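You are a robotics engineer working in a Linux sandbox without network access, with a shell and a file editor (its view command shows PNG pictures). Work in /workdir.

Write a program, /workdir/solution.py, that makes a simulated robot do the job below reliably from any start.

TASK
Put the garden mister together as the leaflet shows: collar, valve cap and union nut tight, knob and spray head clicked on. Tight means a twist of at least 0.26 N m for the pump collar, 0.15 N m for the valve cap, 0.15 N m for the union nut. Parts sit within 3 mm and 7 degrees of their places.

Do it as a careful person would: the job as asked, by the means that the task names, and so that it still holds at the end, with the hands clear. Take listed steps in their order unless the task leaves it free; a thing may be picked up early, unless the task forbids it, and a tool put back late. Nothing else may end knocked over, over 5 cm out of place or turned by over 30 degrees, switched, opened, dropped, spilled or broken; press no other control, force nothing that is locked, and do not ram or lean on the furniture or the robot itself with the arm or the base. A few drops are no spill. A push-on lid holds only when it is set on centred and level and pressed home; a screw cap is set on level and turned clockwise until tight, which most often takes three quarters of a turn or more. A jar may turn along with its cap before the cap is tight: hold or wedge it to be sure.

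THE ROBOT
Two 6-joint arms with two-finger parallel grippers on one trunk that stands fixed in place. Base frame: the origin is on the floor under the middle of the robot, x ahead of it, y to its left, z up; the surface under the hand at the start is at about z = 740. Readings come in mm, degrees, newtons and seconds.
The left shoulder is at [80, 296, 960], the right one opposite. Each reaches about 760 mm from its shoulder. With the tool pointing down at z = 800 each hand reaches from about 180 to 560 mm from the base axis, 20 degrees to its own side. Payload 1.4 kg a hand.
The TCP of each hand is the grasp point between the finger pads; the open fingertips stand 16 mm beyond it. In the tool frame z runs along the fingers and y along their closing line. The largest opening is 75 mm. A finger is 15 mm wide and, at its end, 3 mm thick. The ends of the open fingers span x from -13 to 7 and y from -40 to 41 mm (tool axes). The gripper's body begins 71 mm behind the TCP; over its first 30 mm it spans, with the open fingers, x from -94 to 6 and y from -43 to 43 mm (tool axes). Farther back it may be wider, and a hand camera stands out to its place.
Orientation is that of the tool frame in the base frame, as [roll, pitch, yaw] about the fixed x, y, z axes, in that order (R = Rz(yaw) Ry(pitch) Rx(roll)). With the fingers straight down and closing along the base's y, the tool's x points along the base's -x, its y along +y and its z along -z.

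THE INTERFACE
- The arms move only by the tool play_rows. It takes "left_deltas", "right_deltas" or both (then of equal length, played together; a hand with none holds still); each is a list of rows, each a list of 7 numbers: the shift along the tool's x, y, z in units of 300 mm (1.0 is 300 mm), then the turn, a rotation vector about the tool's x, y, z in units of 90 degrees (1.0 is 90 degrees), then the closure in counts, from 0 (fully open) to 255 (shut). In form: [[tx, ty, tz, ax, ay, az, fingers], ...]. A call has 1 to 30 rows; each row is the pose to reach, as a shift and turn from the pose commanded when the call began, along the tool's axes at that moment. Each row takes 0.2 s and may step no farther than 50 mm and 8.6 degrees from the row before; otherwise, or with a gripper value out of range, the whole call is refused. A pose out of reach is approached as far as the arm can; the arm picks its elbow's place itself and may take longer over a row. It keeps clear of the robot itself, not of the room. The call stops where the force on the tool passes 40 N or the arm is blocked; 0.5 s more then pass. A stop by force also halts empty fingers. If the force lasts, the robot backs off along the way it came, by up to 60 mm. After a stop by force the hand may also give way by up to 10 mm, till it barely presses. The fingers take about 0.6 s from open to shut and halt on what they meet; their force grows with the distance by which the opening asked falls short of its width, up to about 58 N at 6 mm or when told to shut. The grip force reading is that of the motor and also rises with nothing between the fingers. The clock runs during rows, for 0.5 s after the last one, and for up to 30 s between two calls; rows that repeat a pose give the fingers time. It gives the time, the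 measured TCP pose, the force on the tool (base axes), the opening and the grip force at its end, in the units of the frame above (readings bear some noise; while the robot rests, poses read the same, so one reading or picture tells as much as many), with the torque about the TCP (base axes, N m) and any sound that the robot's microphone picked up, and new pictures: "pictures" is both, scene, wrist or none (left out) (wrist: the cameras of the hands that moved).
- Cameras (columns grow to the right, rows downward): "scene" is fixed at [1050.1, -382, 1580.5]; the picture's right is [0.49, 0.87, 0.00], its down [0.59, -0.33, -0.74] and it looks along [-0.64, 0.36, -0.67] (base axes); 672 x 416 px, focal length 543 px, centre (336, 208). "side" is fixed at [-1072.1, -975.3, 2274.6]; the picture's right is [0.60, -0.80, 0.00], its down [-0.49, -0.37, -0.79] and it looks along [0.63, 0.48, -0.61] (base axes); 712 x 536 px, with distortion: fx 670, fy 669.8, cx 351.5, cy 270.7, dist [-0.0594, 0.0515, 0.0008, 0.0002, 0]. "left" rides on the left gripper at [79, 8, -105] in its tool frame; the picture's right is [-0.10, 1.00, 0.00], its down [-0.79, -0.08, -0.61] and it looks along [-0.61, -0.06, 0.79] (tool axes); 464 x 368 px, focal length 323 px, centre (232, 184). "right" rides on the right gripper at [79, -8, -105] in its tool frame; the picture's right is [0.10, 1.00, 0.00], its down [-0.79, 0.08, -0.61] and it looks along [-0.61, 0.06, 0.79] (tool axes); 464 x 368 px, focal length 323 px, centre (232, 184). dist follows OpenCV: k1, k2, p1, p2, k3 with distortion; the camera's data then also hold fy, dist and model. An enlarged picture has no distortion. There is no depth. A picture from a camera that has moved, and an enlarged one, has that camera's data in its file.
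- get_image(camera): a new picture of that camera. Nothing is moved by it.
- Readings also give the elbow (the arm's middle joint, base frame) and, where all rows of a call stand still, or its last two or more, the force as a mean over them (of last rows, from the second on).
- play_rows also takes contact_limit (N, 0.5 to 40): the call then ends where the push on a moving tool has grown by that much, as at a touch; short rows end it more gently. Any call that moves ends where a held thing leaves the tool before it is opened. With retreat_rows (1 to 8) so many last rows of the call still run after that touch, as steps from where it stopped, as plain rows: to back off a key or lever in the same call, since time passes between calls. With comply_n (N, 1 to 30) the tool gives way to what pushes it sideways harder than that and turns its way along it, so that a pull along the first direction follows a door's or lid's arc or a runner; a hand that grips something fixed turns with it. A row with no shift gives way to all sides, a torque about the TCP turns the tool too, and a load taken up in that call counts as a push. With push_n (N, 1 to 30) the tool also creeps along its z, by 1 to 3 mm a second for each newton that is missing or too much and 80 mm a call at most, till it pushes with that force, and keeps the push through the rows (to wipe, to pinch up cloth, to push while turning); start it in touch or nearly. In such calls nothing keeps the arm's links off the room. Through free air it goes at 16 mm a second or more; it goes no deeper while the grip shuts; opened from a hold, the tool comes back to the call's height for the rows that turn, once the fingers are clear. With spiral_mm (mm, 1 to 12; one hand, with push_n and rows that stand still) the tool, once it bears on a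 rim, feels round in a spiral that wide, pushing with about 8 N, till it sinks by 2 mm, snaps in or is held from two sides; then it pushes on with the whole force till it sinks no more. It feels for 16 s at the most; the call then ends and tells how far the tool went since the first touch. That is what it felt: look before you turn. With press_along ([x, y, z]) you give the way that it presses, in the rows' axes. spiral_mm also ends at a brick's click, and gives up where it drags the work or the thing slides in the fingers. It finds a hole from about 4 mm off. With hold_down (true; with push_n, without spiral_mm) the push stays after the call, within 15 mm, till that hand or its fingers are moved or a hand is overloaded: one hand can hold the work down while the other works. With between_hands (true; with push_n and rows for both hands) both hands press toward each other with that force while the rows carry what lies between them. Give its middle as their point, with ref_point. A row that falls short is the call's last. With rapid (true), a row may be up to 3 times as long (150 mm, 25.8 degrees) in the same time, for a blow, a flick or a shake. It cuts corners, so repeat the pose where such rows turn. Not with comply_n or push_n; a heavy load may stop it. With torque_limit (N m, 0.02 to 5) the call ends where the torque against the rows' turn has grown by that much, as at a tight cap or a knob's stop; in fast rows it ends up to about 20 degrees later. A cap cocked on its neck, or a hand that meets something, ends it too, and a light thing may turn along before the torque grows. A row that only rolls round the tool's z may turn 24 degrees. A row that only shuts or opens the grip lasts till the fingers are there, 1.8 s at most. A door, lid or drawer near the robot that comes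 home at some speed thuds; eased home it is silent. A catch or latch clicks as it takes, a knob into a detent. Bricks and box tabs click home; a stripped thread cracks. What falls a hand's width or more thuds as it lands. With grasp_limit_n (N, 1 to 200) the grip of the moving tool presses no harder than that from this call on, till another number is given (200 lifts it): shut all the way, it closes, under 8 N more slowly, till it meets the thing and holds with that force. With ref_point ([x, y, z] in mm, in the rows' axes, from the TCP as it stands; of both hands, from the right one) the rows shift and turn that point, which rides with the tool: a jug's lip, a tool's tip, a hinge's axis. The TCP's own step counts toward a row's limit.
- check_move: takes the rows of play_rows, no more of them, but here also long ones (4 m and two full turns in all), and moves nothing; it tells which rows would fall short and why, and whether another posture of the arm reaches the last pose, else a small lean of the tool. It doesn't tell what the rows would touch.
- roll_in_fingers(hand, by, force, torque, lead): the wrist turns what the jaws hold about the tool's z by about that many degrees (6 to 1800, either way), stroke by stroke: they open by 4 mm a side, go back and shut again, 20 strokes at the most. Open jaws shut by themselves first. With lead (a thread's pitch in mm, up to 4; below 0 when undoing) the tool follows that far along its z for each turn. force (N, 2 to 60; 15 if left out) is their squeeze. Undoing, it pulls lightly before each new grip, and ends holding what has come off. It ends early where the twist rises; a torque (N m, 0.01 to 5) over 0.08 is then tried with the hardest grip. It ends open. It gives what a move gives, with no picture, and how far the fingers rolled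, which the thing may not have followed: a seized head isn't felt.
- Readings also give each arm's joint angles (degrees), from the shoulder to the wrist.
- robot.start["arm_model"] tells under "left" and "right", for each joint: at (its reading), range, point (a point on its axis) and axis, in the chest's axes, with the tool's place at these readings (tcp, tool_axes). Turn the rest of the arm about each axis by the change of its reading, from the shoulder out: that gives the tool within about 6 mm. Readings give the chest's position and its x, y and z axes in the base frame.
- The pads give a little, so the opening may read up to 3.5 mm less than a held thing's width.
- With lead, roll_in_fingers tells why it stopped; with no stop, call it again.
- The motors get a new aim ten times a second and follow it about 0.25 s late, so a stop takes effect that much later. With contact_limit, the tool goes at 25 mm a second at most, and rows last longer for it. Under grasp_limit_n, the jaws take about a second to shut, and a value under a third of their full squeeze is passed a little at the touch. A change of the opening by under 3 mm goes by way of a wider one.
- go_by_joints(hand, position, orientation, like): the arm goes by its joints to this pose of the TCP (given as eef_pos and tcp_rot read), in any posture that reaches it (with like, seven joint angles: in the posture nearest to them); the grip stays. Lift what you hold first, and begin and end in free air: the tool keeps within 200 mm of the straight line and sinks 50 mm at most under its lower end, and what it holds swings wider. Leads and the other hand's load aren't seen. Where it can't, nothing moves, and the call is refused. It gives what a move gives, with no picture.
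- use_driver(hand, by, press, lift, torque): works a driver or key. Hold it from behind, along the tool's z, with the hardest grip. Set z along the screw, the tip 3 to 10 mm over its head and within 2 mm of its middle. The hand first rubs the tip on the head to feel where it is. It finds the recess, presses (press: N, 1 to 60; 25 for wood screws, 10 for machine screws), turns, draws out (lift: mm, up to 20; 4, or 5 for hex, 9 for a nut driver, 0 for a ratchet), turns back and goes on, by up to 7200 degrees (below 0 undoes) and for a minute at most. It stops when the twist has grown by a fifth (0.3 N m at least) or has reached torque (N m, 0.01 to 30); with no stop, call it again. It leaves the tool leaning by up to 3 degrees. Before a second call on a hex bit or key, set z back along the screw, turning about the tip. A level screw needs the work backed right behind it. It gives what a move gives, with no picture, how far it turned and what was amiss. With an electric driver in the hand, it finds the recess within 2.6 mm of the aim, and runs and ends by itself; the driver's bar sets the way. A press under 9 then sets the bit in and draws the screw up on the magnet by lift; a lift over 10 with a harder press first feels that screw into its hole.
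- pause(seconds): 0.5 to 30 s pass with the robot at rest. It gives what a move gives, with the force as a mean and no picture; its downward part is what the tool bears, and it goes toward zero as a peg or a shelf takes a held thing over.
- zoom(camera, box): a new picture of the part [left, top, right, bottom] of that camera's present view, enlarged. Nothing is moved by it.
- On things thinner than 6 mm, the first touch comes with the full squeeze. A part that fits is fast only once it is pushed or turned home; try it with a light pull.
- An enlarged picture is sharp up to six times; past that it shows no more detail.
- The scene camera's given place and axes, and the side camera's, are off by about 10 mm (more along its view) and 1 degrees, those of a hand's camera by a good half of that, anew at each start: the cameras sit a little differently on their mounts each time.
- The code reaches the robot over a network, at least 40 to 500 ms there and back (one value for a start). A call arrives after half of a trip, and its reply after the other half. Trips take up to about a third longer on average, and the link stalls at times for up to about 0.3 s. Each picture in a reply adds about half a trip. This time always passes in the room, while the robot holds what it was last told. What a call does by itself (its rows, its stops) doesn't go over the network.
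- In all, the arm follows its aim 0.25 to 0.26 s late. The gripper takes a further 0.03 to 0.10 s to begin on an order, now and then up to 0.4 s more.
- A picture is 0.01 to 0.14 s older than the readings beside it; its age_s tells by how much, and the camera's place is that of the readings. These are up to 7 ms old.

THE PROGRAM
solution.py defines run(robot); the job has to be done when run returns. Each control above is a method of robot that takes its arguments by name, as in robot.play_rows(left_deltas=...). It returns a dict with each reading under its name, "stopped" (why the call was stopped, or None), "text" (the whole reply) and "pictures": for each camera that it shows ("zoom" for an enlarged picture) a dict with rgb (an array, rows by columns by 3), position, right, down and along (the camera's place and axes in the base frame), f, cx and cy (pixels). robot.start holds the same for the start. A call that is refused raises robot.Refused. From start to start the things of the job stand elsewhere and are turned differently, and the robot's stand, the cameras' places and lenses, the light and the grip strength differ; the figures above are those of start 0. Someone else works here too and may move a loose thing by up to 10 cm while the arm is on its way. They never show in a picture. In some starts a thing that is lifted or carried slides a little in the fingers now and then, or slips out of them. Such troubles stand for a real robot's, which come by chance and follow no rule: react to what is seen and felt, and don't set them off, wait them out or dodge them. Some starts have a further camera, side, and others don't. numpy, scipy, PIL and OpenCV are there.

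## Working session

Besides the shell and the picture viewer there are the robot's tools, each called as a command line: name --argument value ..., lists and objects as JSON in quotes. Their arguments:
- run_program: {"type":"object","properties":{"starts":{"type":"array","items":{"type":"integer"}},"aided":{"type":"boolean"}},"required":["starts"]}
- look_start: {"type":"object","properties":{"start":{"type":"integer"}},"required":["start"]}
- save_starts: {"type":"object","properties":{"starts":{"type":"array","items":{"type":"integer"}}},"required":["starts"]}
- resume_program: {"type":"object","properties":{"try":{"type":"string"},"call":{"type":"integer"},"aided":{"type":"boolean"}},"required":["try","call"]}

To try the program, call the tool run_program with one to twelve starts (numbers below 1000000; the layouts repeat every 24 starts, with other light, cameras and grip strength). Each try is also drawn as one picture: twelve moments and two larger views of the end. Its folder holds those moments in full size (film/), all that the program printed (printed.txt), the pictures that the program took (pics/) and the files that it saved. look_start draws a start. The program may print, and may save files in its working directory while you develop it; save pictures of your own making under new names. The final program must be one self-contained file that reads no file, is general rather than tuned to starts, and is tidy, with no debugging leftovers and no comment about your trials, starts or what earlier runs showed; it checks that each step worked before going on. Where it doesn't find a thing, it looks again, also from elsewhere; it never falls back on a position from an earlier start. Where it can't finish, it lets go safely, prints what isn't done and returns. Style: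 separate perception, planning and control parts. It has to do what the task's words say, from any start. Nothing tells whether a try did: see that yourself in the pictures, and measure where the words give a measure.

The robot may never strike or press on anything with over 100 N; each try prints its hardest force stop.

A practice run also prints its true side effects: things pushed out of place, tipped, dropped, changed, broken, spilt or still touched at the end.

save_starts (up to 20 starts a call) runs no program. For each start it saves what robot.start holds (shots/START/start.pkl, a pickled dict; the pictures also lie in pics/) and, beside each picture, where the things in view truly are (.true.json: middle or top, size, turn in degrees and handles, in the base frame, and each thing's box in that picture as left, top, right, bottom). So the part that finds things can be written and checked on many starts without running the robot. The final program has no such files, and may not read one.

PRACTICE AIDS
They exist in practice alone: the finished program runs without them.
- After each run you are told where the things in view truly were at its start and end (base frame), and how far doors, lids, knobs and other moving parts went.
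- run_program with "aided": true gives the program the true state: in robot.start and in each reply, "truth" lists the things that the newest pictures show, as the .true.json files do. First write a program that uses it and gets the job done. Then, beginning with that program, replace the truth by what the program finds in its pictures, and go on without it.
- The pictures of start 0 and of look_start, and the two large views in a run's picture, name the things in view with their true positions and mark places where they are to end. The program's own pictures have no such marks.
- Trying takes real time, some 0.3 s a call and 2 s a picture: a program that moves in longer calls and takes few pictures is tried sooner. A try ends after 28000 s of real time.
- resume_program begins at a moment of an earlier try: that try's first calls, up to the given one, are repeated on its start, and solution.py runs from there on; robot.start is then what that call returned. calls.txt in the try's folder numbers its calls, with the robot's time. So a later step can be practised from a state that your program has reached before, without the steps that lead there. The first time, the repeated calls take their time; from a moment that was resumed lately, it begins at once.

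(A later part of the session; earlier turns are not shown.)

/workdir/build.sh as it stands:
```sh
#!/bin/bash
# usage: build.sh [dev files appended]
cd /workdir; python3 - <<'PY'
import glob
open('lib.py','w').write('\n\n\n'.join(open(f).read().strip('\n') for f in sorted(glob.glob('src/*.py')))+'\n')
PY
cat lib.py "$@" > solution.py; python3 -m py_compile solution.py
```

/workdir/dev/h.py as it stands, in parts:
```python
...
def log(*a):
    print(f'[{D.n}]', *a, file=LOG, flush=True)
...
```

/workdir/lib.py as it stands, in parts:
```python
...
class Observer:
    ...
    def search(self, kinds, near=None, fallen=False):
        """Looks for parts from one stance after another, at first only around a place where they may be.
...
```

View /workdir/runs/042_start15/film.png

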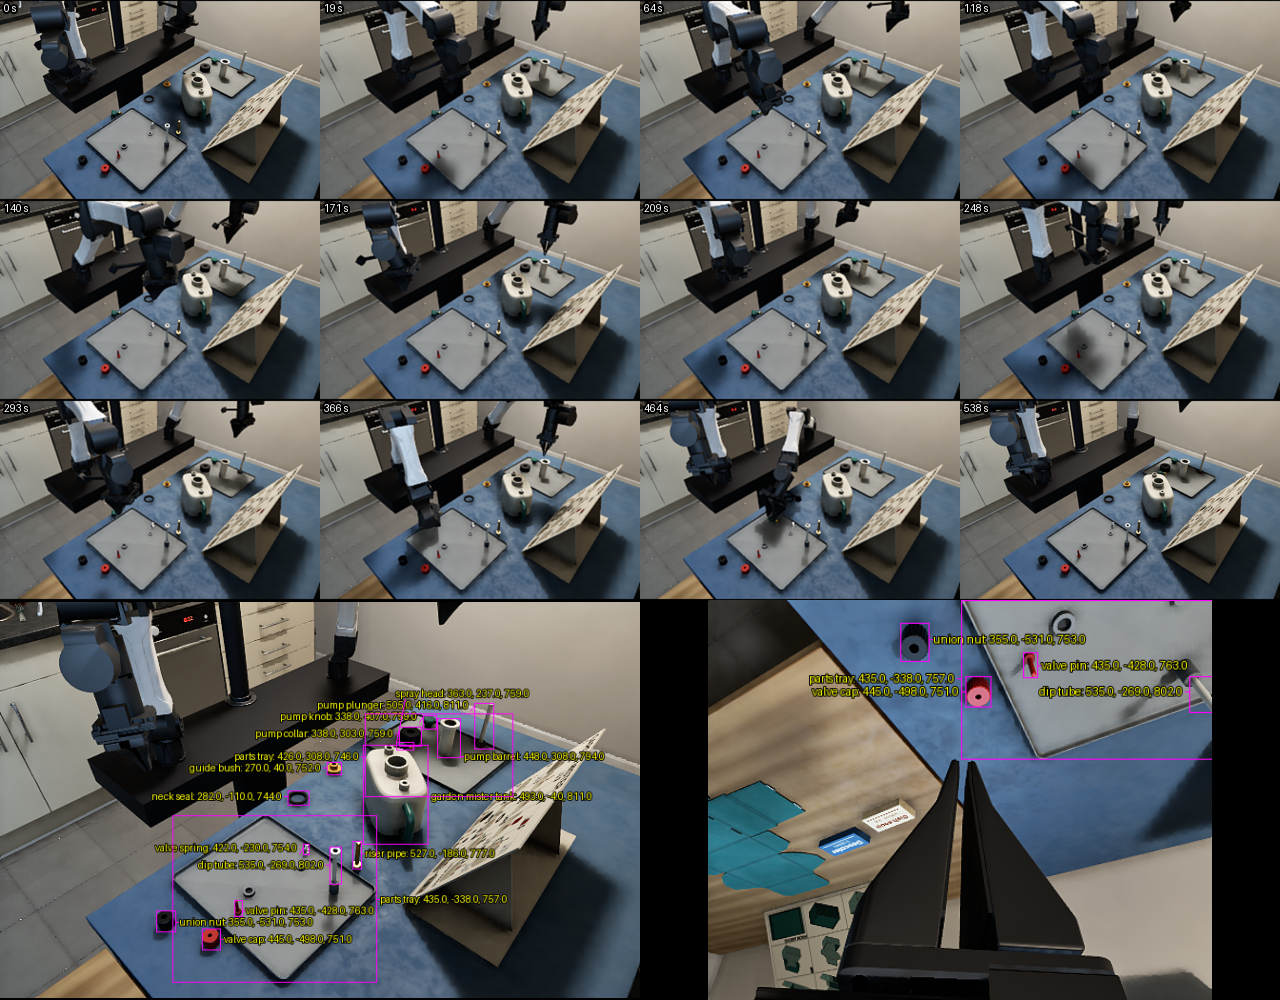

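run_program --starts '[17,19,20,21,22,23,10,12,6,11]' --aided true

```text
start 17: the program ran to its end; ended at 164 s after 94 calls; force stops 0; side effects: none; picture: runs/043_start17/film.png
truly, at the start (base frame, mm): garden mister tank middle [473.0, 33.0, 811.0], turned -5.0 degrees; neck seal middle [362.0, 271.0, 748.0], turned 83.0 degrees; pump barrel middle [327.0, 388.0, 794.0], turned -164.0 degrees; pump plunger middle [711.0, 230.0, 808.0], turned -157.0 degrees; guide bush middle [289.0, 26.0, 752.0], turned -33.0 degrees; valve pin middle [483.0, -336.0, 763.0], turned 72.0 degrees; valve spring middle [534.0, -343.0, 754.0], turned -58.0 degrees; dip tube middle [522.0, -278.0, 802.0], turned -86.0 degrees; riser pipe middle [330.0, -83.0, 777.0], turned 65.0 degrees; pump collar middle [464.0, 204.0, 759.0], turned 21.0 degrees; pump knob middle [253.0, 183.0, 755.0], turned 8.0 degrees; valve cap middle [576.0, -422.0, 755.0], turned -60.0 degrees; union nut middle [570.0, -297.0, 757.0], turned 152.0 degrees; spray head middle [613.0, -109.0, 755.0], turned 30.0 degrees; parts tray middle [428.0, -356.0, 757.0], turned -86.0 degrees; parts tray middle [435.0, 290.0, 746.0], turned -90.0 degrees
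truly, at the end (base frame, mm): garden mister tank middle [473.0, 33.0, 811.0], turned -5.0 degrees; neck seal middle [362.0, 271.0, 748.0], turned 83.0 degrees; pump barrel middle [327.0, 388.0, 794.0], turned -164.0 degrees; pump plunger middle [711.0, 230.0, 808.0], turned -157.0 degrees; guide bush middle [289.0, 26.0, 752.0], turned -33.0 degrees; valve pin middle [483.0, -336.0, 763.0], turned 72.0 degrees; valve spring middle [534.0, -343.0, 754.0], turned -58.0 degrees; dip tube middle [522.0, -278.0, 802.0], turned -86.0 degrees; riser pipe middle [330.0, -83.0, 777.0], turned 65.0 degrees; pump collar middle [464.0, 204.0, 759.0], turned 21.0 degrees; pump knob middle [411.0, -143.0, 755.0], turned -56.0 degrees; valve cap middle [576.0, -422.0, 755.0], turned -60.0 degrees; union nut middle [570.0, -297.0, 757.0], turned 152.0 degrees; spray head middle [613.0, -109.0, 755.0], turned 30.0 degrees; parts tray middle [428.0, -356.0, 757.0], turned -86.0 degrees; parts tray middle [435.0, 290.0, 746.0], turned -90.0 degrees

start 19: the program ran to its end; ended at 109 s after 56 calls; force stops 0; side effects: none; picture: runs/043_start19/film.png
truly, at the start (base frame, mm): garden mister tank middle [396.0, 76.0, 811.0], turned 5.0 degrees; neck seal middle [504.0, 417.0, 748.0], turned -79.0 degrees; pump barrel middle [548.0, 256.0, 790.0], turned -166.0 degrees; pump plunger middle [342.0, 210.0, 808.0], turned 118.0 degrees; guide bush middle [555.0, 550.0, 756.0], turned 53.0 degrees; valve pin middle [453.0, -46.0, 759.0], turned 135.0 degrees; valve spring middle [406.0, -207.0, 754.0], turned -100.0 degrees; dip tube middle [549.0, -174.0, 802.0], turned -92.0 degrees; riser pipe middle [289.0, 199.0, 777.0], turned 168.0 degrees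; pump collar middle [312.0, 394.0, 759.0], turned 12.0 degrees; pump knob middle [399.0, 484.0, 759.0], turned -64.0 degrees; valve cap middle [586.0, -299.0, 755.0], turned 23.0 degrees; union nut middle [240.0, -110.0, 753.0], turned -114.0 degrees; spray head middle [602.0, -20.0, 755.0], turned 60.0 degrees; parts tray middle [446.0, -240.0, 757.0], turned -92.0 degrees; parts tray middle [433.0, 472.0, 746.0], turned -90.0 degrees
truly, at the end (base frame, mm): garden mister tank middle [396.0, 76.0, 811.0], turned 5.0 degrees; neck seal middle [504.0, 417.0, 748.0], turned -79.0 degrees; pump barrel middle [548.0, 256.0, 790.0], turned -166.0 degrees; pump plunger middle [342.0, 210.0, 808.0], turned 118.0 degrees; guide bush middle [555.0, 550.0, 756.0], turned 53.0 degrees; valve pin middle [453.0, -46.0, 759.0], turned 135.0 degrees; valve spring middle [406.0, -207.0, 754.0], turned -100.0 degrees; dip tube middle [549.0, -174.0, 802.0], turned -92.0 degrees; riser pipe middle [289.0, 199.0, 777.0], turned 168.0 degrees; pump collar middle [312.0, 394.0, 759.0], turned 12.0 degrees; pump knob middle [399.0, 484.0, 759.0], turned -64.0 degrees; valve cap middle [586.0, -299.0, 755.0], turned 23.0 degrees; union nut middle [240.0, -110.0, 753.0], turned -114.0 degrees; spray head middle [602.0, -20.0, 755.0], turned 60.0 degrees; parts tray middle [433.0, 472.0, 746.0], turned -90.0 degrees; parts tray middle [446.0, -240.0, 757.0], turned -92.0 degrees

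start 20: the program ran to its end; ended at 116 s after 55 calls; force stops 0; side effects: none; picture: runs/043_start20/film.png
truly, at the start (base frame, mm): garden mister tank middle [505.0, -13.0, 811.0], turned -75.0 degrees; neck seal middle [420.0, 392.0, 748.0], turned 88.0 degrees; pump barrel middle [425.0, 269.0, 794.0], turned 1.0 degrees; pump plunger middle [411.0, 472.0, 808.0], turned 147.0 degrees; guide bush middle [506.0, 312.0, 756.0], turned 69.0 degrees; valve pin middle [359.0, -107.0, 759.0], turned -29.0 degrees; valve spring middle [438.0, -302.0, 754.0], turned 66.0 degrees; dip tube middle [595.0, -279.0, 802.0], turned -89.0 degrees; riser pipe middle [460.0, -346.0, 781.0], turned -21.0 degrees; pump collar middle [355.0, 41.0, 755.0], turned 164.0 degrees; pump knob middle [679.0, 248.0, 755.0], turned -22.0 degrees; valve cap middle [549.0, -436.0, 755.0], turned -82.0 degrees; union nut middle [619.0, -430.0, 757.0], turned 147.0 degrees; spray head middle [412.0, -464.0, 759.0], turned -43.0 degrees; parts tray middle [485.0, 290.0, 746.0], turned -90.0 degrees; parts tray middle [496.0, -350.0, 757.0], turned -89.0 degrees
truly, at the end (base frame, mm): garden mister tank middle [505.0, -13.0, 811.0], turned -75.0 degrees; neck seal middle [420.0, 392.0, 748.0], turned 88.0 degrees; pump barrel middle [425.0, 269.0, 794.0], turned 1.0 degrees; pump plunger middle [411.0, 472.0, 808.0], turned 147.0 degrees; guide bush middle [506.0, 312.0, 756.0], turned 69.0 degrees; valve pin middle [359.0, -107.0, 759.0], turned -29.0 degrees; valve spring middle [438.0, -302.0, 754.0], turned 66.0 degrees; dip tube middle [595.0, -279.0, 802.0], turned -89.0 degrees; riser pipe middle [460.0, -346.0, 781.0], turned -21.0 degrees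; pump collar middle [355.0, 41.0, 755.0], turned 164.0 degrees; pump knob middle [679.0, 248.0, 755.0], turned -22.0 degrees; valve cap middle [549.0, -436.0, 755.0], turned -82.0 degrees; union nut middle [619.0, -430.0, 757.0], turned 147.0 degrees; spray head middle [412.0, -464.0, 759.0], turned -43.0 degrees; parts tray middle [496.0, -350.0, 757.0], turned -89.0 degrees; parts tray middle [485.0, 290.0, 746.0], turned -90.0 degrees

start 21: the program ran to its end; ended at 128 s after 76 calls; force stops 0; side effects: none; picture: runs/043_start21/film.png
truly, at the start (base frame, mm): garden mister tank middle [521.0, -1.0, 811.0], turned -91.0 degrees; neck seal middle [378.0, 205.0, 748.0], turned -31.0 degrees; pump barrel middle [564.0, 297.0, 794.0], turned -14.0 degrees; pump plunger middle [395.0, -14.0, 808.0], turned 68.0 degrees; guide bush middle [416.0, 106.0, 752.0], turned 95.0 degrees; valve pin middle [662.0, -144.0, 759.0], turned 153.0 degrees; valve spring middle [497.0, -156.0, 750.0], turned -140.0 degrees; dip tube middle [567.0, -307.0, 802.0], turned -92.0 degrees; riser pipe middle [348.0, -56.0, 777.0], turned 174.0 degrees; pump collar middle [480.0, 221.0, 759.0], turned 128.0 degrees; pump knob middle [422.0, 303.0, 759.0], turned -52.0 degrees; valve cap middle [368.0, -110.0, 751.0], turned -126.0 degrees; union nut middle [730.0, -258.0, 753.0], turned -52.0 degrees; spray head middle [593.0, -357.0, 759.0], turned 127.0 degrees; parts tray middle [481.0, 295.0, 746.0], turned -88.0 degrees; parts tray middle [465.0, -373.0, 757.0], turned -92.0 degrees
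truly, at the end (base frame, mm): garden mister tank middle [521.0, -1.0, 811.0], turned -91.0 degrees; neck seal middle [378.0, 205.0, 748.0], turned -31.0 degrees; pump barrel middle [564.0, 297.0, 794.0], turned -14.0 degrees; pump plunger middle [395.0, -14.0, 808.0], turned 68.0 degrees; valve pin middle [662.0, -144.0, 759.0], turned 153.0 degrees; valve spring middle [497.0, -156.0, 750.0], turned -140.0 degrees; dip tube middle [567.0, -307.0, 802.0], turned -92.0 degrees; riser pipe middle [348.0, -56.0, 777.0], turned 174.0 degrees; pump collar middle [480.0, 221.0, 759.0], turned 128.0 degrees; pump knob middle [422.0, 303.0, 759.0], turned -52.0 degrees; valve cap middle [368.0, -110.0, 751.0], turned -126.0 degrees; union nut middle [535.0, -432.0, 757.0], turned -68.0 degrees; spray head middle [593.0, -357.0, 759.0], turned 127.0 degrees; parts tray middle [465.0, -373.0, 757.0], turned -92.0 degrees; parts tray middle [481.0, 295.0, 746.0], turned -88.0 degrees

start 22: the program ran to its end; ended at 236 s after 141 calls; force stops 0; side effects: none; picture: runs/043_start22/film.png
truly, at the start (base frame, mm): garden mister tank middle [414.0, -89.0, 811.0], turned -9.0 degrees; neck seal middle [336.0, 52.0, 744.0], turned -21.0 degrees; pump barrel middle [750.0, 158.0, 790.0], turned -84.0 degrees; pump plunger middle [524.0, 355.0, 811.0], turned -56.0 degrees; guide bush middle [637.0, 181.0, 752.0], turned -176.0 degrees; valve pin middle [305.0, -319.0, 763.0], turned 21.0 degrees; valve spring middle [545.0, -570.0, 750.0], turned 87.0 degrees; dip tube middle [535.0, -320.0, 802.0], turned -90.0 degrees; riser pipe middle [412.0, -587.0, 777.0], turned -111.0 degrees; pump collar middle [301.0, 244.0, 759.0], turned 94.0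 degrees; pump knob middle [350.0, 363.0, 759.0], turned 135.0 degrees; valve cap middle [498.0, -246.0, 751.0], turned 32.0 degrees; union nut middle [303.0, -500.0, 757.0], turned 9.0 degrees; spray head middle [595.0, -337.0, 759.0], turned -165.0 degrees; parts tray middle [435.0, -390.0, 757.0], turned -90.0 degrees; parts tray middle [416.0, 257.0, 746.0], turned -90.0 degrees
truly, at the end (base frame, mm): garden mister tank middle [414.0, -89.0, 811.0], turned -9.0 degrees; neck seal middle [336.0, 52.0, 744.0], turned -21.0 degrees; pump barrel middle [438.0, 36.0, 790.0], turned -103.0 degrees; pump plunger middle [524.0, 355.0, 811.0], turned -56.0 degrees; guide bush middle [637.0, 181.0, 752.0], turned -176.0 degrees; valve pin middle [515.0, -434.0, 763.0], turned 80.0 degrees; valve spring middle [545.0, -570.0, 750.0], turned 87.0 degrees; dip tube middle [535.0, -320.0, 802.0], turned -90.0 degrees; riser pipe middle [412.0, -587.0, 777.0], turned -111.0 degrees; pump collar middle [351.0, -359.0, 759.0], turned -13.0 degrees; pump knob middle [350.0, 363.0, 759.0], turned 135.0 degrees; valve cap middle [498.0, -246.0, 751.0], turned 32.0 degrees; union nut middle [303.0, -500.0, 757.0], turned 9.0 degrees; spray head middle [595.0, -337.0, 759.0], turned -165.0 degrees; parts tray middle [435.0, -390.0, 757.0], turned -90.0 degrees; parts tray middle [416.0, 257.0, 746.0], turned -90.0 degrees

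start 23: the program ran to its end; ended at 209 s after 122 calls; force stops 0; side effects: none; picture: runs/043_start23/film.png
truly, at the start (base frame, mm): garden mister tank middle [490.0, 68.0, 811.0], turned -159.0 degrees; neck seal middle [393.0, 295.0, 748.0], turned 104.0 degrees; pump barrel middle [582.0, 388.0, 794.0], turned -66.0 degrees; pump plunger middle [550.0, 291.0, 811.0], turned -81.0 degrees; guide bush middle [483.0, 382.0, 756.0], turned -47.0 degrees; valve pin middle [708.0, -236.0, 759.0], turned 100.0 degrees; valve spring middle [414.0, -484.0, 750.0], turned 21.0 degrees; dip tube middle [585.0, -220.0, 802.0], turned -90.0 degrees; riser pipe middle [423.0, -246.0, 781.0], turned -142.0 degrees; pump collar middle [394.0, 380.0, 759.0], turned -14.0 degrees; pump knob middle [679.0, 465.0, 755.0], turned -123.0 degrees; valve cap middle [625.0, -308.0, 755.0], turned 105.0 degrees; union nut middle [435.0, -71.0, 753.0], turned -120.0 degrees; spray head middle [524.0, -152.0, 755.0], turned -63.0 degrees; parts tray middle [485.0, -290.0, 757.0], turned -90.0 degrees; parts tray middle [473.0, 317.0, 746.0], turned -90.0 degrees
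truly, at the end (base frame, mm): garden mister tank middle [490.0, 68.0, 811.0], turned -159.0 degrees; neck seal middle [393.0, 295.0, 748.0], turned 104.0 degrees; pump barrel middle [582.0, 388.0, 794.0], turned -66.0 degrees; pump plunger middle [550.0, 291.0, 811.0], turned -81.0 degrees; guide bush middle [483.0, 382.0, 756.0], turned -47.0 degrees; valve pin middle [588.0, -61.0, 759.0], turned 116.0 degrees; valve spring middle [414.0, -484.0, 750.0], turned 21.0 degrees; dip tube middle [585.0, -220.0, 802.0], turned -90.0 degrees; riser pipe middle [423.0, -246.0, 781.0], turned -142.0 degrees; pump collar middle [394.0, 380.0, 759.0], turned -14.0 degrees; pump knob middle [485.0, 261.0, 759.0], turned -93.0 degrees; valve cap middle [625.0, -308.0, 755.0], turned 105.0 degrees; union nut middle [435.0, -71.0, 753.0], turned -120.0 degrees; spray head middle [524.0, -152.0, 755.0], turned -63.0 degrees; parts tray middle [473.0, 317.0, 746.0], turned -90.0 degrees; parts tray middle [485.0, -290.0, 757.0], turned -90.0 degrees

start 10: the program ran to its end; ended at 159 s after 82 calls; force stops 0; side effects: none; picture: runs/043_start10/film.png
truly, at the start (base frame, mm): garden mister tank middle [479.0, 29.0, 811.0], turned 155.0 degrees; neck seal middle [531.0, 433.0, 748.0], turned -101.0 degrees; pump barrel middle [628.0, 397.0, 794.0], turned -81.0 degrees; pump plunger middle [658.0, 77.0, 808.0], turned -132.0 degrees; guide bush middle [554.0, 363.0, 756.0], turned -75.0 degrees; valve pin middle [514.0, -130.0, 759.0], turned -147.0 degrees; valve spring middle [373.0, -137.0, 750.0], turned -29.0 degrees; dip tube middle [615.0, -229.0, 802.0], turned -88.0 degrees; riser pipe middle [457.0, -117.0, 777.0], turned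 57.0 degrees; pump collar middle [491.0, 277.0, 759.0], turned 77.0 degrees; pump knob middle [785.0, 340.0, 755.0], turned 69.0 degrees; valve cap middle [663.0, -321.0, 755.0], turned 76.0 degrees; union nut middle [373.0, -220.0, 757.0], turned 35.0 degrees; spray head middle [554.0, -225.0, 759.0], turned -7.0 degrees; parts tray middle [523.0, 365.0, 746.0], turned -92.0 degrees; parts tray middle [518.0, -303.0, 757.0], turned -88.0 degrees
truly, at the end (base frame, mm): garden mister tank middle [479.0, 29.0, 811.0], turned 155.0 degrees; neck seal middle [531.0, 433.0, 748.0], turned -101.0 degrees; pump barrel middle [628.0, 397.0, 794.0], turned -81.0 degrees; pump plunger middle [658.0, 77.0, 808.0], turned -132.0 degrees; guide bush middle [554.0, 363.0, 756.0], turned -75.0 degrees; valve pin middle [514.0, -130.0, 759.0], turned -147.0 degrees; valve spring middle [373.0, -137.0, 750.0], turned -29.0 degrees; dip tube middle [615.0, -229.0, 802.0], turned -88.0 degrees; riser pipe middle [457.0, -117.0, 777.0], turned 57.0 degrees; pump collar middle [491.0, 277.0, 759.0], turned 77.0 degrees; pump knob middle [742.0, 314.0, 755.0], turned 68.0 degrees; valve cap middle [663.0, -321.0, 755.0], turned 76.0 degrees; union nut middle [373.0, -220.0, 757.0], turned 35.0 degrees; spray head middle [554.0, -225.0, 759.0], turned -7.0 degrees; parts tray middle [523.0, 365.0, 746.0], turned -92.0 degrees; parts tray middle [518.0, -303.0, 757.0], turned -88.0 degrees

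start 12: the program ran to its end; ended at 161 s after 79 calls; force stops 0; side effects: none; picture: runs/043_start12/film.png
truly, at the start (base frame, mm): garden mister tank middle [595.0, -7.0, 811.0], turned -61.0 degrees; neck seal middle [507.0, 401.0, 748.0], turned 43.0 degrees; pump barrel middle [824.0, 226.0, 790.0], turned -65.0 degrees; pump plunger middle [394.0, 29.0, 808.0], turned 16.0 degrees; guide bush middle [431.0, -103.0, 752.0], turned 11.0 degrees; valve pin middle [392.0, -392.0, 763.0], turned -89.0 degrees; valve spring middle [662.0, -359.0, 754.0], turned -147.0 degrees; dip tube middle [622.0, -249.0, 802.0], turned -87.0 degrees; riser pipe middle [637.0, -288.0, 781.0], turned 139.0 degrees; pump collar middle [417.0, 249.0, 759.0], turned 111.0 degrees; pump knob middle [403.0, 97.0, 755.0], turned -67.0 degrees; valve cap middle [510.0, -420.0, 755.0], turned 15.0 degrees; union nut middle [522.0, -231.0, 757.0], turned -107.0 degrees; spray head middle [496.0, -523.0, 755.0], turned 16.0 degrees; parts tray middle [526.0, -323.0, 757.0], turned -87.0 degrees
truly, at the end (base frame, mm): garden mister tank middle [595.0, -7.0, 811.0], turned -61.0 degrees; neck seal middle [507.0, 401.0, 748.0], turned 43.0 degrees; pump barrel middle [607.0, 358.0, 794.0], turned -1.0 degrees; pump plunger middle [394.0, 29.0, 808.0], turned 16.0 degrees; guide bush middle [431.0, -103.0, 752.0], turned 11.0 degrees; valve pin middle [392.0, -392.0, 763.0], turned -89.0 degrees; valve spring middle [662.0, -359.0, 754.0], turned -147.0 degrees; dip tube middle [622.0, -249.0, 802.0], turned -87.0 degrees; riser pipe middle [637.0, -288.0, 781.0], turned 139.0 degrees; pump collar middle [417.0, 249.0, 759.0], turned 111.0 degrees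; pump knob middle [403.0, 97.0, 755.0], turned -67.0 degrees; valve cap middle [510.0, -420.0, 755.0], turned 15.0 degrees; union nut middle [522.0, -231.0, 757.0], turned -107.0 degrees; spray head middle [496.0, -523.0, 755.0], turned 16.0 degrees; parts tray middle [526.0, -323.0, 757.0], turned -87.0 degrees; parts tray middle [527.0, 326.0, 746.0], turned -88.0 degrees

start 6: the program ran to its end; ended at 162 s after 81 calls; force stops 0; side effects: none; picture: runs/043_start6/film.png
truly, at the start (base frame, mm): garden mister tank middle [568.0, 52.0, 811.0], turned -91.0 degrees; neck seal middle [458.0, 197.0, 744.0], turned -87.0 degrees; pump barrel middle [701.0, 366.0, 794.0], turned -76.0 degrees; pump plunger middle [673.0, -65.0, 808.0], turned -170.0 degrees; guide bush middle [445.0, 342.0, 756.0], turned -72.0 degrees; valve pin middle [582.0, -349.0, 763.0], turned 21.0 degrees; valve spring middle [404.0, -256.0, 750.0], turned 108.0 degrees; dip tube middle [685.0, -170.0, 802.0], turned -90.0 degrees; riser pipe middle [433.0, -354.0, 781.0], turned 1.0 degrees; pump collar middle [499.0, 509.0, 759.0], turned 46.0 degrees; pump knob middle [510.0, 317.0, 759.0], turned 49.0 degrees; valve cap middle [446.0, -272.0, 755.0], turned 2.0 degrees; union nut middle [480.0, -349.0, 757.0], turned 131.0 degrees; spray head middle [446.0, -172.0, 759.0], turned -135.0 degrees; parts tray middle [585.0, -240.0, 757.0], turned -90.0 degrees; parts tray middle [573.0, 414.0, 746.0], turned -93.0 degrees
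truly, at the end (base frame, mm): garden mister tank middle [568.0, 52.0, 811.0], turned -91.0 degrees; neck seal middle [458.0, 197.0, 744.0], turned -87.0 degrees; pump barrel middle [701.0, 366.0, 794.0], turned -76.0 degrees; pump plunger middle [455.0, 104.0, 808.0], turned -144.0 degrees; guide bush middle [445.0, 342.0, 756.0], turned -72.0 degrees; valve pin middle [582.0, -349.0, 763.0], turned 21.0 degrees; valve spring middle [404.0, -256.0, 750.0], turned 108.0 degrees; dip tube middle [685.0, -170.0, 802.0], turned -90.0 degrees; riser pipe middle [433.0, -354.0, 781.0], turned 1.0 degrees; pump collar middle [499.0, 509.0, 759.0], turned 46.0 degrees; pump knob middle [510.0, 317.0, 759.0], turned 49.0 degrees; valve cap middle [446.0, -272.0, 755.0], turned 2.0 degrees; union nut middle [480.0, -349.0, 757.0], turned 131.0 degrees; spray head middle [446.0, -172.0, 759.0], turned -135.0 degrees; parts tray middle [573.0, 414.0, 746.0], turned -93.0 degrees

start 11: the program ran to its end; ended at 162 s after 83 calls; force stops 0; side effects: none; picture: runs/043_start11/film.png
truly, at the start (base frame, mm): garden mister tank middle [455.0, 101.0, 811.0], turned -93.0 degrees; neck seal middle [331.0, 174.0, 744.0], turned -27.0 degrees; pump barrel middle [586.0, 340.0, 794.0], turned -74.0 degrees; pump plunger middle [566.0, 237.0, 808.0], turned -27.0 degrees; guide bush middle [662.0, 63.0, 752.0], turned 160.0 degrees; valve pin middle [367.0, -319.0, 763.0], turned 85.0 degrees; valve spring middle [321.0, -147.0, 754.0], turned -68.0 degrees; dip tube middle [564.0, -150.0, 802.0], turned -87.0 degrees; riser pipe middle [352.0, -41.0, 777.0], turned -121.0 degrees; pump collar middle [379.0, 493.0, 759.0], turned -91.0 degrees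; pump knob middle [307.0, 265.0, 755.0], turned 102.0 degrees; valve cap middle [373.0, -394.0, 751.0], turned 31.0 degrees; union nut middle [532.0, -305.0, 757.0], turned -27.0 degrees; spray head middle [629.0, -175.0, 759.0], turned 92.0 degrees; parts tray middle [468.0, -225.0, 757.0], turned -87.0 degrees; parts tray middle [485.0, 401.0, 746.0], turned -87.0 degrees
truly, at the end (base frame, mm): garden mister tank middle [455.0, 101.0, 811.0], turned -93.0 degrees; neck seal middle [331.0, 174.0, 744.0], turned -27.0 degrees; pump barrel middle [586.0, 340.0, 794.0], turned -74.0 degrees; pump plunger middle [566.0, 237.0, 808.0], turned -27.0 degrees; guide bush middle [503.0, 437.0, 756.0], turned -137.0 degrees; valve pin middle [367.0, -319.0, 763.0], turned 85.0 degrees; valve spring middle [321.0, -147.0, 754.0], turned -68.0 degrees; dip tube middle [564.0, -150.0, 802.0], turned -87.0 degrees; riser pipe middle [352.0, -41.0, 777.0], turned -121.0 degrees; pump collar middle [379.0, 493.0, 759.0], turned -91.0 degrees; pump knob middle [307.0, 265.0, 755.0], turned 102.0 degrees; valve cap middle [373.0, -394.0, 751.0], turned 31.0 degrees; union nut middle [532.0, -305.0, 757.0], turned -27.0 degrees; spray head middle [629.0, -175.0, 759.0], turned 92.0 degrees; parts tray middle [485.0, 401.0, 746.0], turned -87.0 degrees; parts tray middle [468.0, -225.0, 757.0], turned -87.0 degrees
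```

```bash
cd /workdir; for d in runs/043_*; do echo "== $d"; grep -E "=====|TROUBLE|SEARCH|PUTDOWN|MOVED|!!|POS (LOST|tank|spray)|SPECIAL OK|Error" $d/log.txt | grep -v "changed by as much" | cut -c1-170; python3 - $d <<'E'
import re,sys
m=[abs(complex(*map(float,re.search(r'\[(.*?)\]',l.split('POS')[1]).group(1).split()))) for l in open(sys.argv[1]+'/log.txt') if 'POS' in l and 'tank' not in l and 'head' not in l and 'LOST' not in l]
print('max err',round(max(m,default=0)))
E
done
```

```text
== runs/043_start10
[57] POS tank [-23.9   7.4] 155 0 ([479.0, 29.0, 811.0], [740.0, 882.0], 155.0, 0)
[57] POS spray head [ 3.6 11.8] -97 0 ([554.0, -225.0, 759.0], [744.0, 774.0], -7.0, 0)
[57] ===== pump knob ('left', 59, -59, -3.3, 'RAKE') at [782.2 339.9 754.8] tilt 0 true ([785.0, 340.0, 755.0], [740.0, 770.0], 69.0, 0) 3s
[70] MOVED pump knob [785.0, 340.0, 755.0] -> [742.0, 314.0, 755.0] tilt 0
[79] SEARCH ['pump knob'] missing [] 6 calls 6s true ([742.0, 314.0, 755.0], [740.0, 770.0], 68.0, 0)
[80] SPECIAL OK pump knob 1
max err 0
== runs/043_start11
[57] POS tank [ -3.  -19.4] -93 0 ([455.0, 101.0, 811.0], [740.0, 882.0], -93.0, 0)
[57] POS spray head [-11.7   1.7] 2 0 ([629.0, -175.0, 759.0], [744.0, 774.0], 92.0, 0)
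[57] ===== guide bush ('left', 45, 0, -1.6, True) at [661.   66.5 751.4] tilt 0 true ([662.0, 63.0, 752.0], [740.0, 764.0], 160.0, 0) 2s
[70] PUTDOWN left [500. 440. 744.] tilt 0
[81] SPECIAL OK guide bush 1
max err 0
== runs/043_start12
[52] POS tank [ 17.6 -22.2] -61 0 ([595.0, -7.0, 811.0], [740.0, 882.0], -61.0, 0)
[52] POS spray head [1.2 9.2] -75 0 ([496.0, -523.0, 755.0], [740.0, 770.0], 16.0, 0)
[52] ===== pump barrel ('left', 90, 90, -3.8, False) at [833.  227.5 789.5] tilt 0 true ([824.0, 226.0, 790.0], [740.0, 840.0], -65.0, 0) 2s
[65] PUTDOWN left [620. 360. 744.] tilt 0
[76] SPECIAL OK pump barrel 1
max err 9
== runs/043_start17
[66] SEARCH ['pump collar'] missing [] 12 calls 17s true ([464.0, 204.0, 759.0], [744.0, 774.0], 21.0, 0)
[66] POS tank [13.3 -3.3] -5 0 ([473.0, 33.0, 811.0], [740.0, 882.0], -5.0, 0)
[66] POS spray head [-10.   19.2] -59 0 ([613.0, -109.0, 755.0], [740.0, 770.0], 30.0, 0)
[66] ===== pump knob ('right', 30, 0, -2.1, True) at [239.8 183.8 754.9] tilt 0 true ([253.0, 183.0, 755.0], [740.0, 770.0], 8.0, 0) 4s
[80] PUTDOWN right [ 400. -140.  740.] tilt 0
[92] SPECIAL OK pump knob 1
max err 17
== runs/043_start19
[54] POS tank [22.4  6.8] 6 0 ([396.0, 76.0, 811.0], [740.0, 882.0], 5.0, 0)
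[54] POS spray head [-10.3  10.2] -30 0 ([602.0, -20.0, 755.0], [740.0, 770.0], 60.0, 0)
max err 0
== runs/043_start20
[53] POS tank [  5.1 -26.4] -74 0 ([505.0, -13.0, 811.0], [740.0, 882.0], -75.0, 0)
[53] POS spray head [8.6 7.9] -133 0 ([412.0, -464.0, 759.0], [744.0, 774.0], -43.0, 0)
max err 0
== runs/043_start21
[50] POS tank [-14.1 -27. ] -92 0 ([521.0, -1.0, 811.0], [740.0, 882.0], -91.0, 0)
[50] POS spray head [-21.9 -13. ] 37 0 ([593.0, -357.0, 759.0], [744.0, 774.0], 127.0, 0)
[50] ===== union nut ('right', 45, 0, -1.8, True) at [ 720.1 -264.4  752.6] tilt 0 true ([730.0, -258.0, 753.0], [740.0, 765.0], -52.0, 0) 3s
[62] PUTDOWN right [ 520. -440.  744.] tilt 0
[74] SPECIAL OK union nut 1
max err 14
== runs/043_start22
[54] POS tank [ 9.9 -7.5] -9 0 ([414.0, -89.0, 811.0], [740.0, 882.0], -9.0, 0)
[54] POS spray head [-11.  -15.4] 105 0 ([595.0, -337.0, 759.0], [744.0, 774.0], -165.0, 0)
[54] ===== valve pin ('right', 20, 0, -0.7, True) at [ 289.7 -321.4  762.8] tilt 0 true ([305.0, -319.0, 763.0], [744.0, 782.0], 21.0, 0) 0s
[66] PUTDOWN right [ 500. -440.  744.] tilt 0
[78] SPECIAL OK valve pin 1
[78] ===== pump barrel ('left', 60, 0, -2.4, True) at [738.4 159.1 789.7] tilt 0 true ([750.0, 158.0, 790.0], [740.0, 840.0], -84.0, 0) 2s
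[79] MOVED pump barrel [750.0, 158.0, 790.0] -> [667.0, 114.0, 790.0] tilt 0
[82] TROUBLE the pump barrel is not where it was ([667.0, 114.0, 790.0], [740.0, 840.0], -84.0, 0)
[93] SEARCH ['pump barrel'] missing [] 10 calls 11s true ([667.0, 114.0, 790.0], [740.0, 840.0], -84.0, 0)
[93] ===== pump barrel ('left', 45, 0, -1.9, True) at [657.2 113.9 789.6] tilt 0 true ([667.0, 114.0, 790.0], [740.0, 840.0], -84.0, 0) 2s
[105] PUTDOWN left [420.  40. 740.] tilt 0
[115] SPECIAL OK pump barrel 1
[115] ===== pump collar ('right', 30, 0, -1.7, True) at [285.8 246.7 758.8] tilt 0 true ([301.0, 244.0, 759.0], [744.0, 774.0], 94.0, 0) 3s
[127] PUTDOWN right [ 340. -360.  744.] tilt 0
[139] SPECIAL OK pump collar 1
max err 16
== runs/043_start23
[74] SEARCH ['union nut'] missing [] 13 calls 15s true ([435.0, -71.0, 753.0], [740.0, 765.0], -120.0, 0)
[74] POS tank [-29.3  -4.9] -159 0 ([490.0, 68.0, 811.0], [740.0, 882.0], -159.0, 0)
[74] POS spray head [3.2 7.4] -151 0 ([524.0, -152.0, 755.0], [740.0, 770.0], -63.0, 0)
[74] ===== valve pin ('right', 40, 0, -1.4, True) at [ 702.1 -234.9  758.9] tilt 0 true ([708.0, -236.0, 759.0], [740.0, 778.0], 100.0, 0) 2s
[85] PUTDOWN right [580. -60. 740.] tilt 0
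[96] SPECIAL OK valve pin 1
[96] ===== pump knob ('left', 50, 0, -1.7, True) at [679.3 463.5 754.8] tilt 0 true ([679.0, 465.0, 755.0], [740.0, 770.0], -123.0, 0) 1s
[108] PUTDOWN left [480. 260. 744.] tilt 0
[120] SPECIAL OK pump knob 1
max err 10
== runs/043_start6
[59] POS tank [ -4.6 -19.1] -91 0 ([568.0, 52.0, 811.0], [740.0, 882.0], -91.0, 0)
[59] POS spray head [ 5.9 -4. ] 136 0 ([446.0, -172.0, 759.0], [744.0, 774.0], -135.0, 0)
[59] ===== pump plunger ('right', 50, 0, -1.8, True) at [670.6 -58.4 807.5] tilt 0 true ([673.0, -65.0, 808.0], [740.0, 875.0], -170.0, 0) 0s
[69] PUTDOWN right [440. 100. 740.] tilt 0
[79] SPECIAL OK pump plunger 1
max err 11
```

```bash
cd /workdir && ./build.sh dev/h.py && rm -rf tmp/src_044 && cp -r src tmp/src_044 && du -sh runs && df -h . | tail -1
```

```text
7.0G	runs
/dev/vda        252G  8.6G   73G  11% /
```

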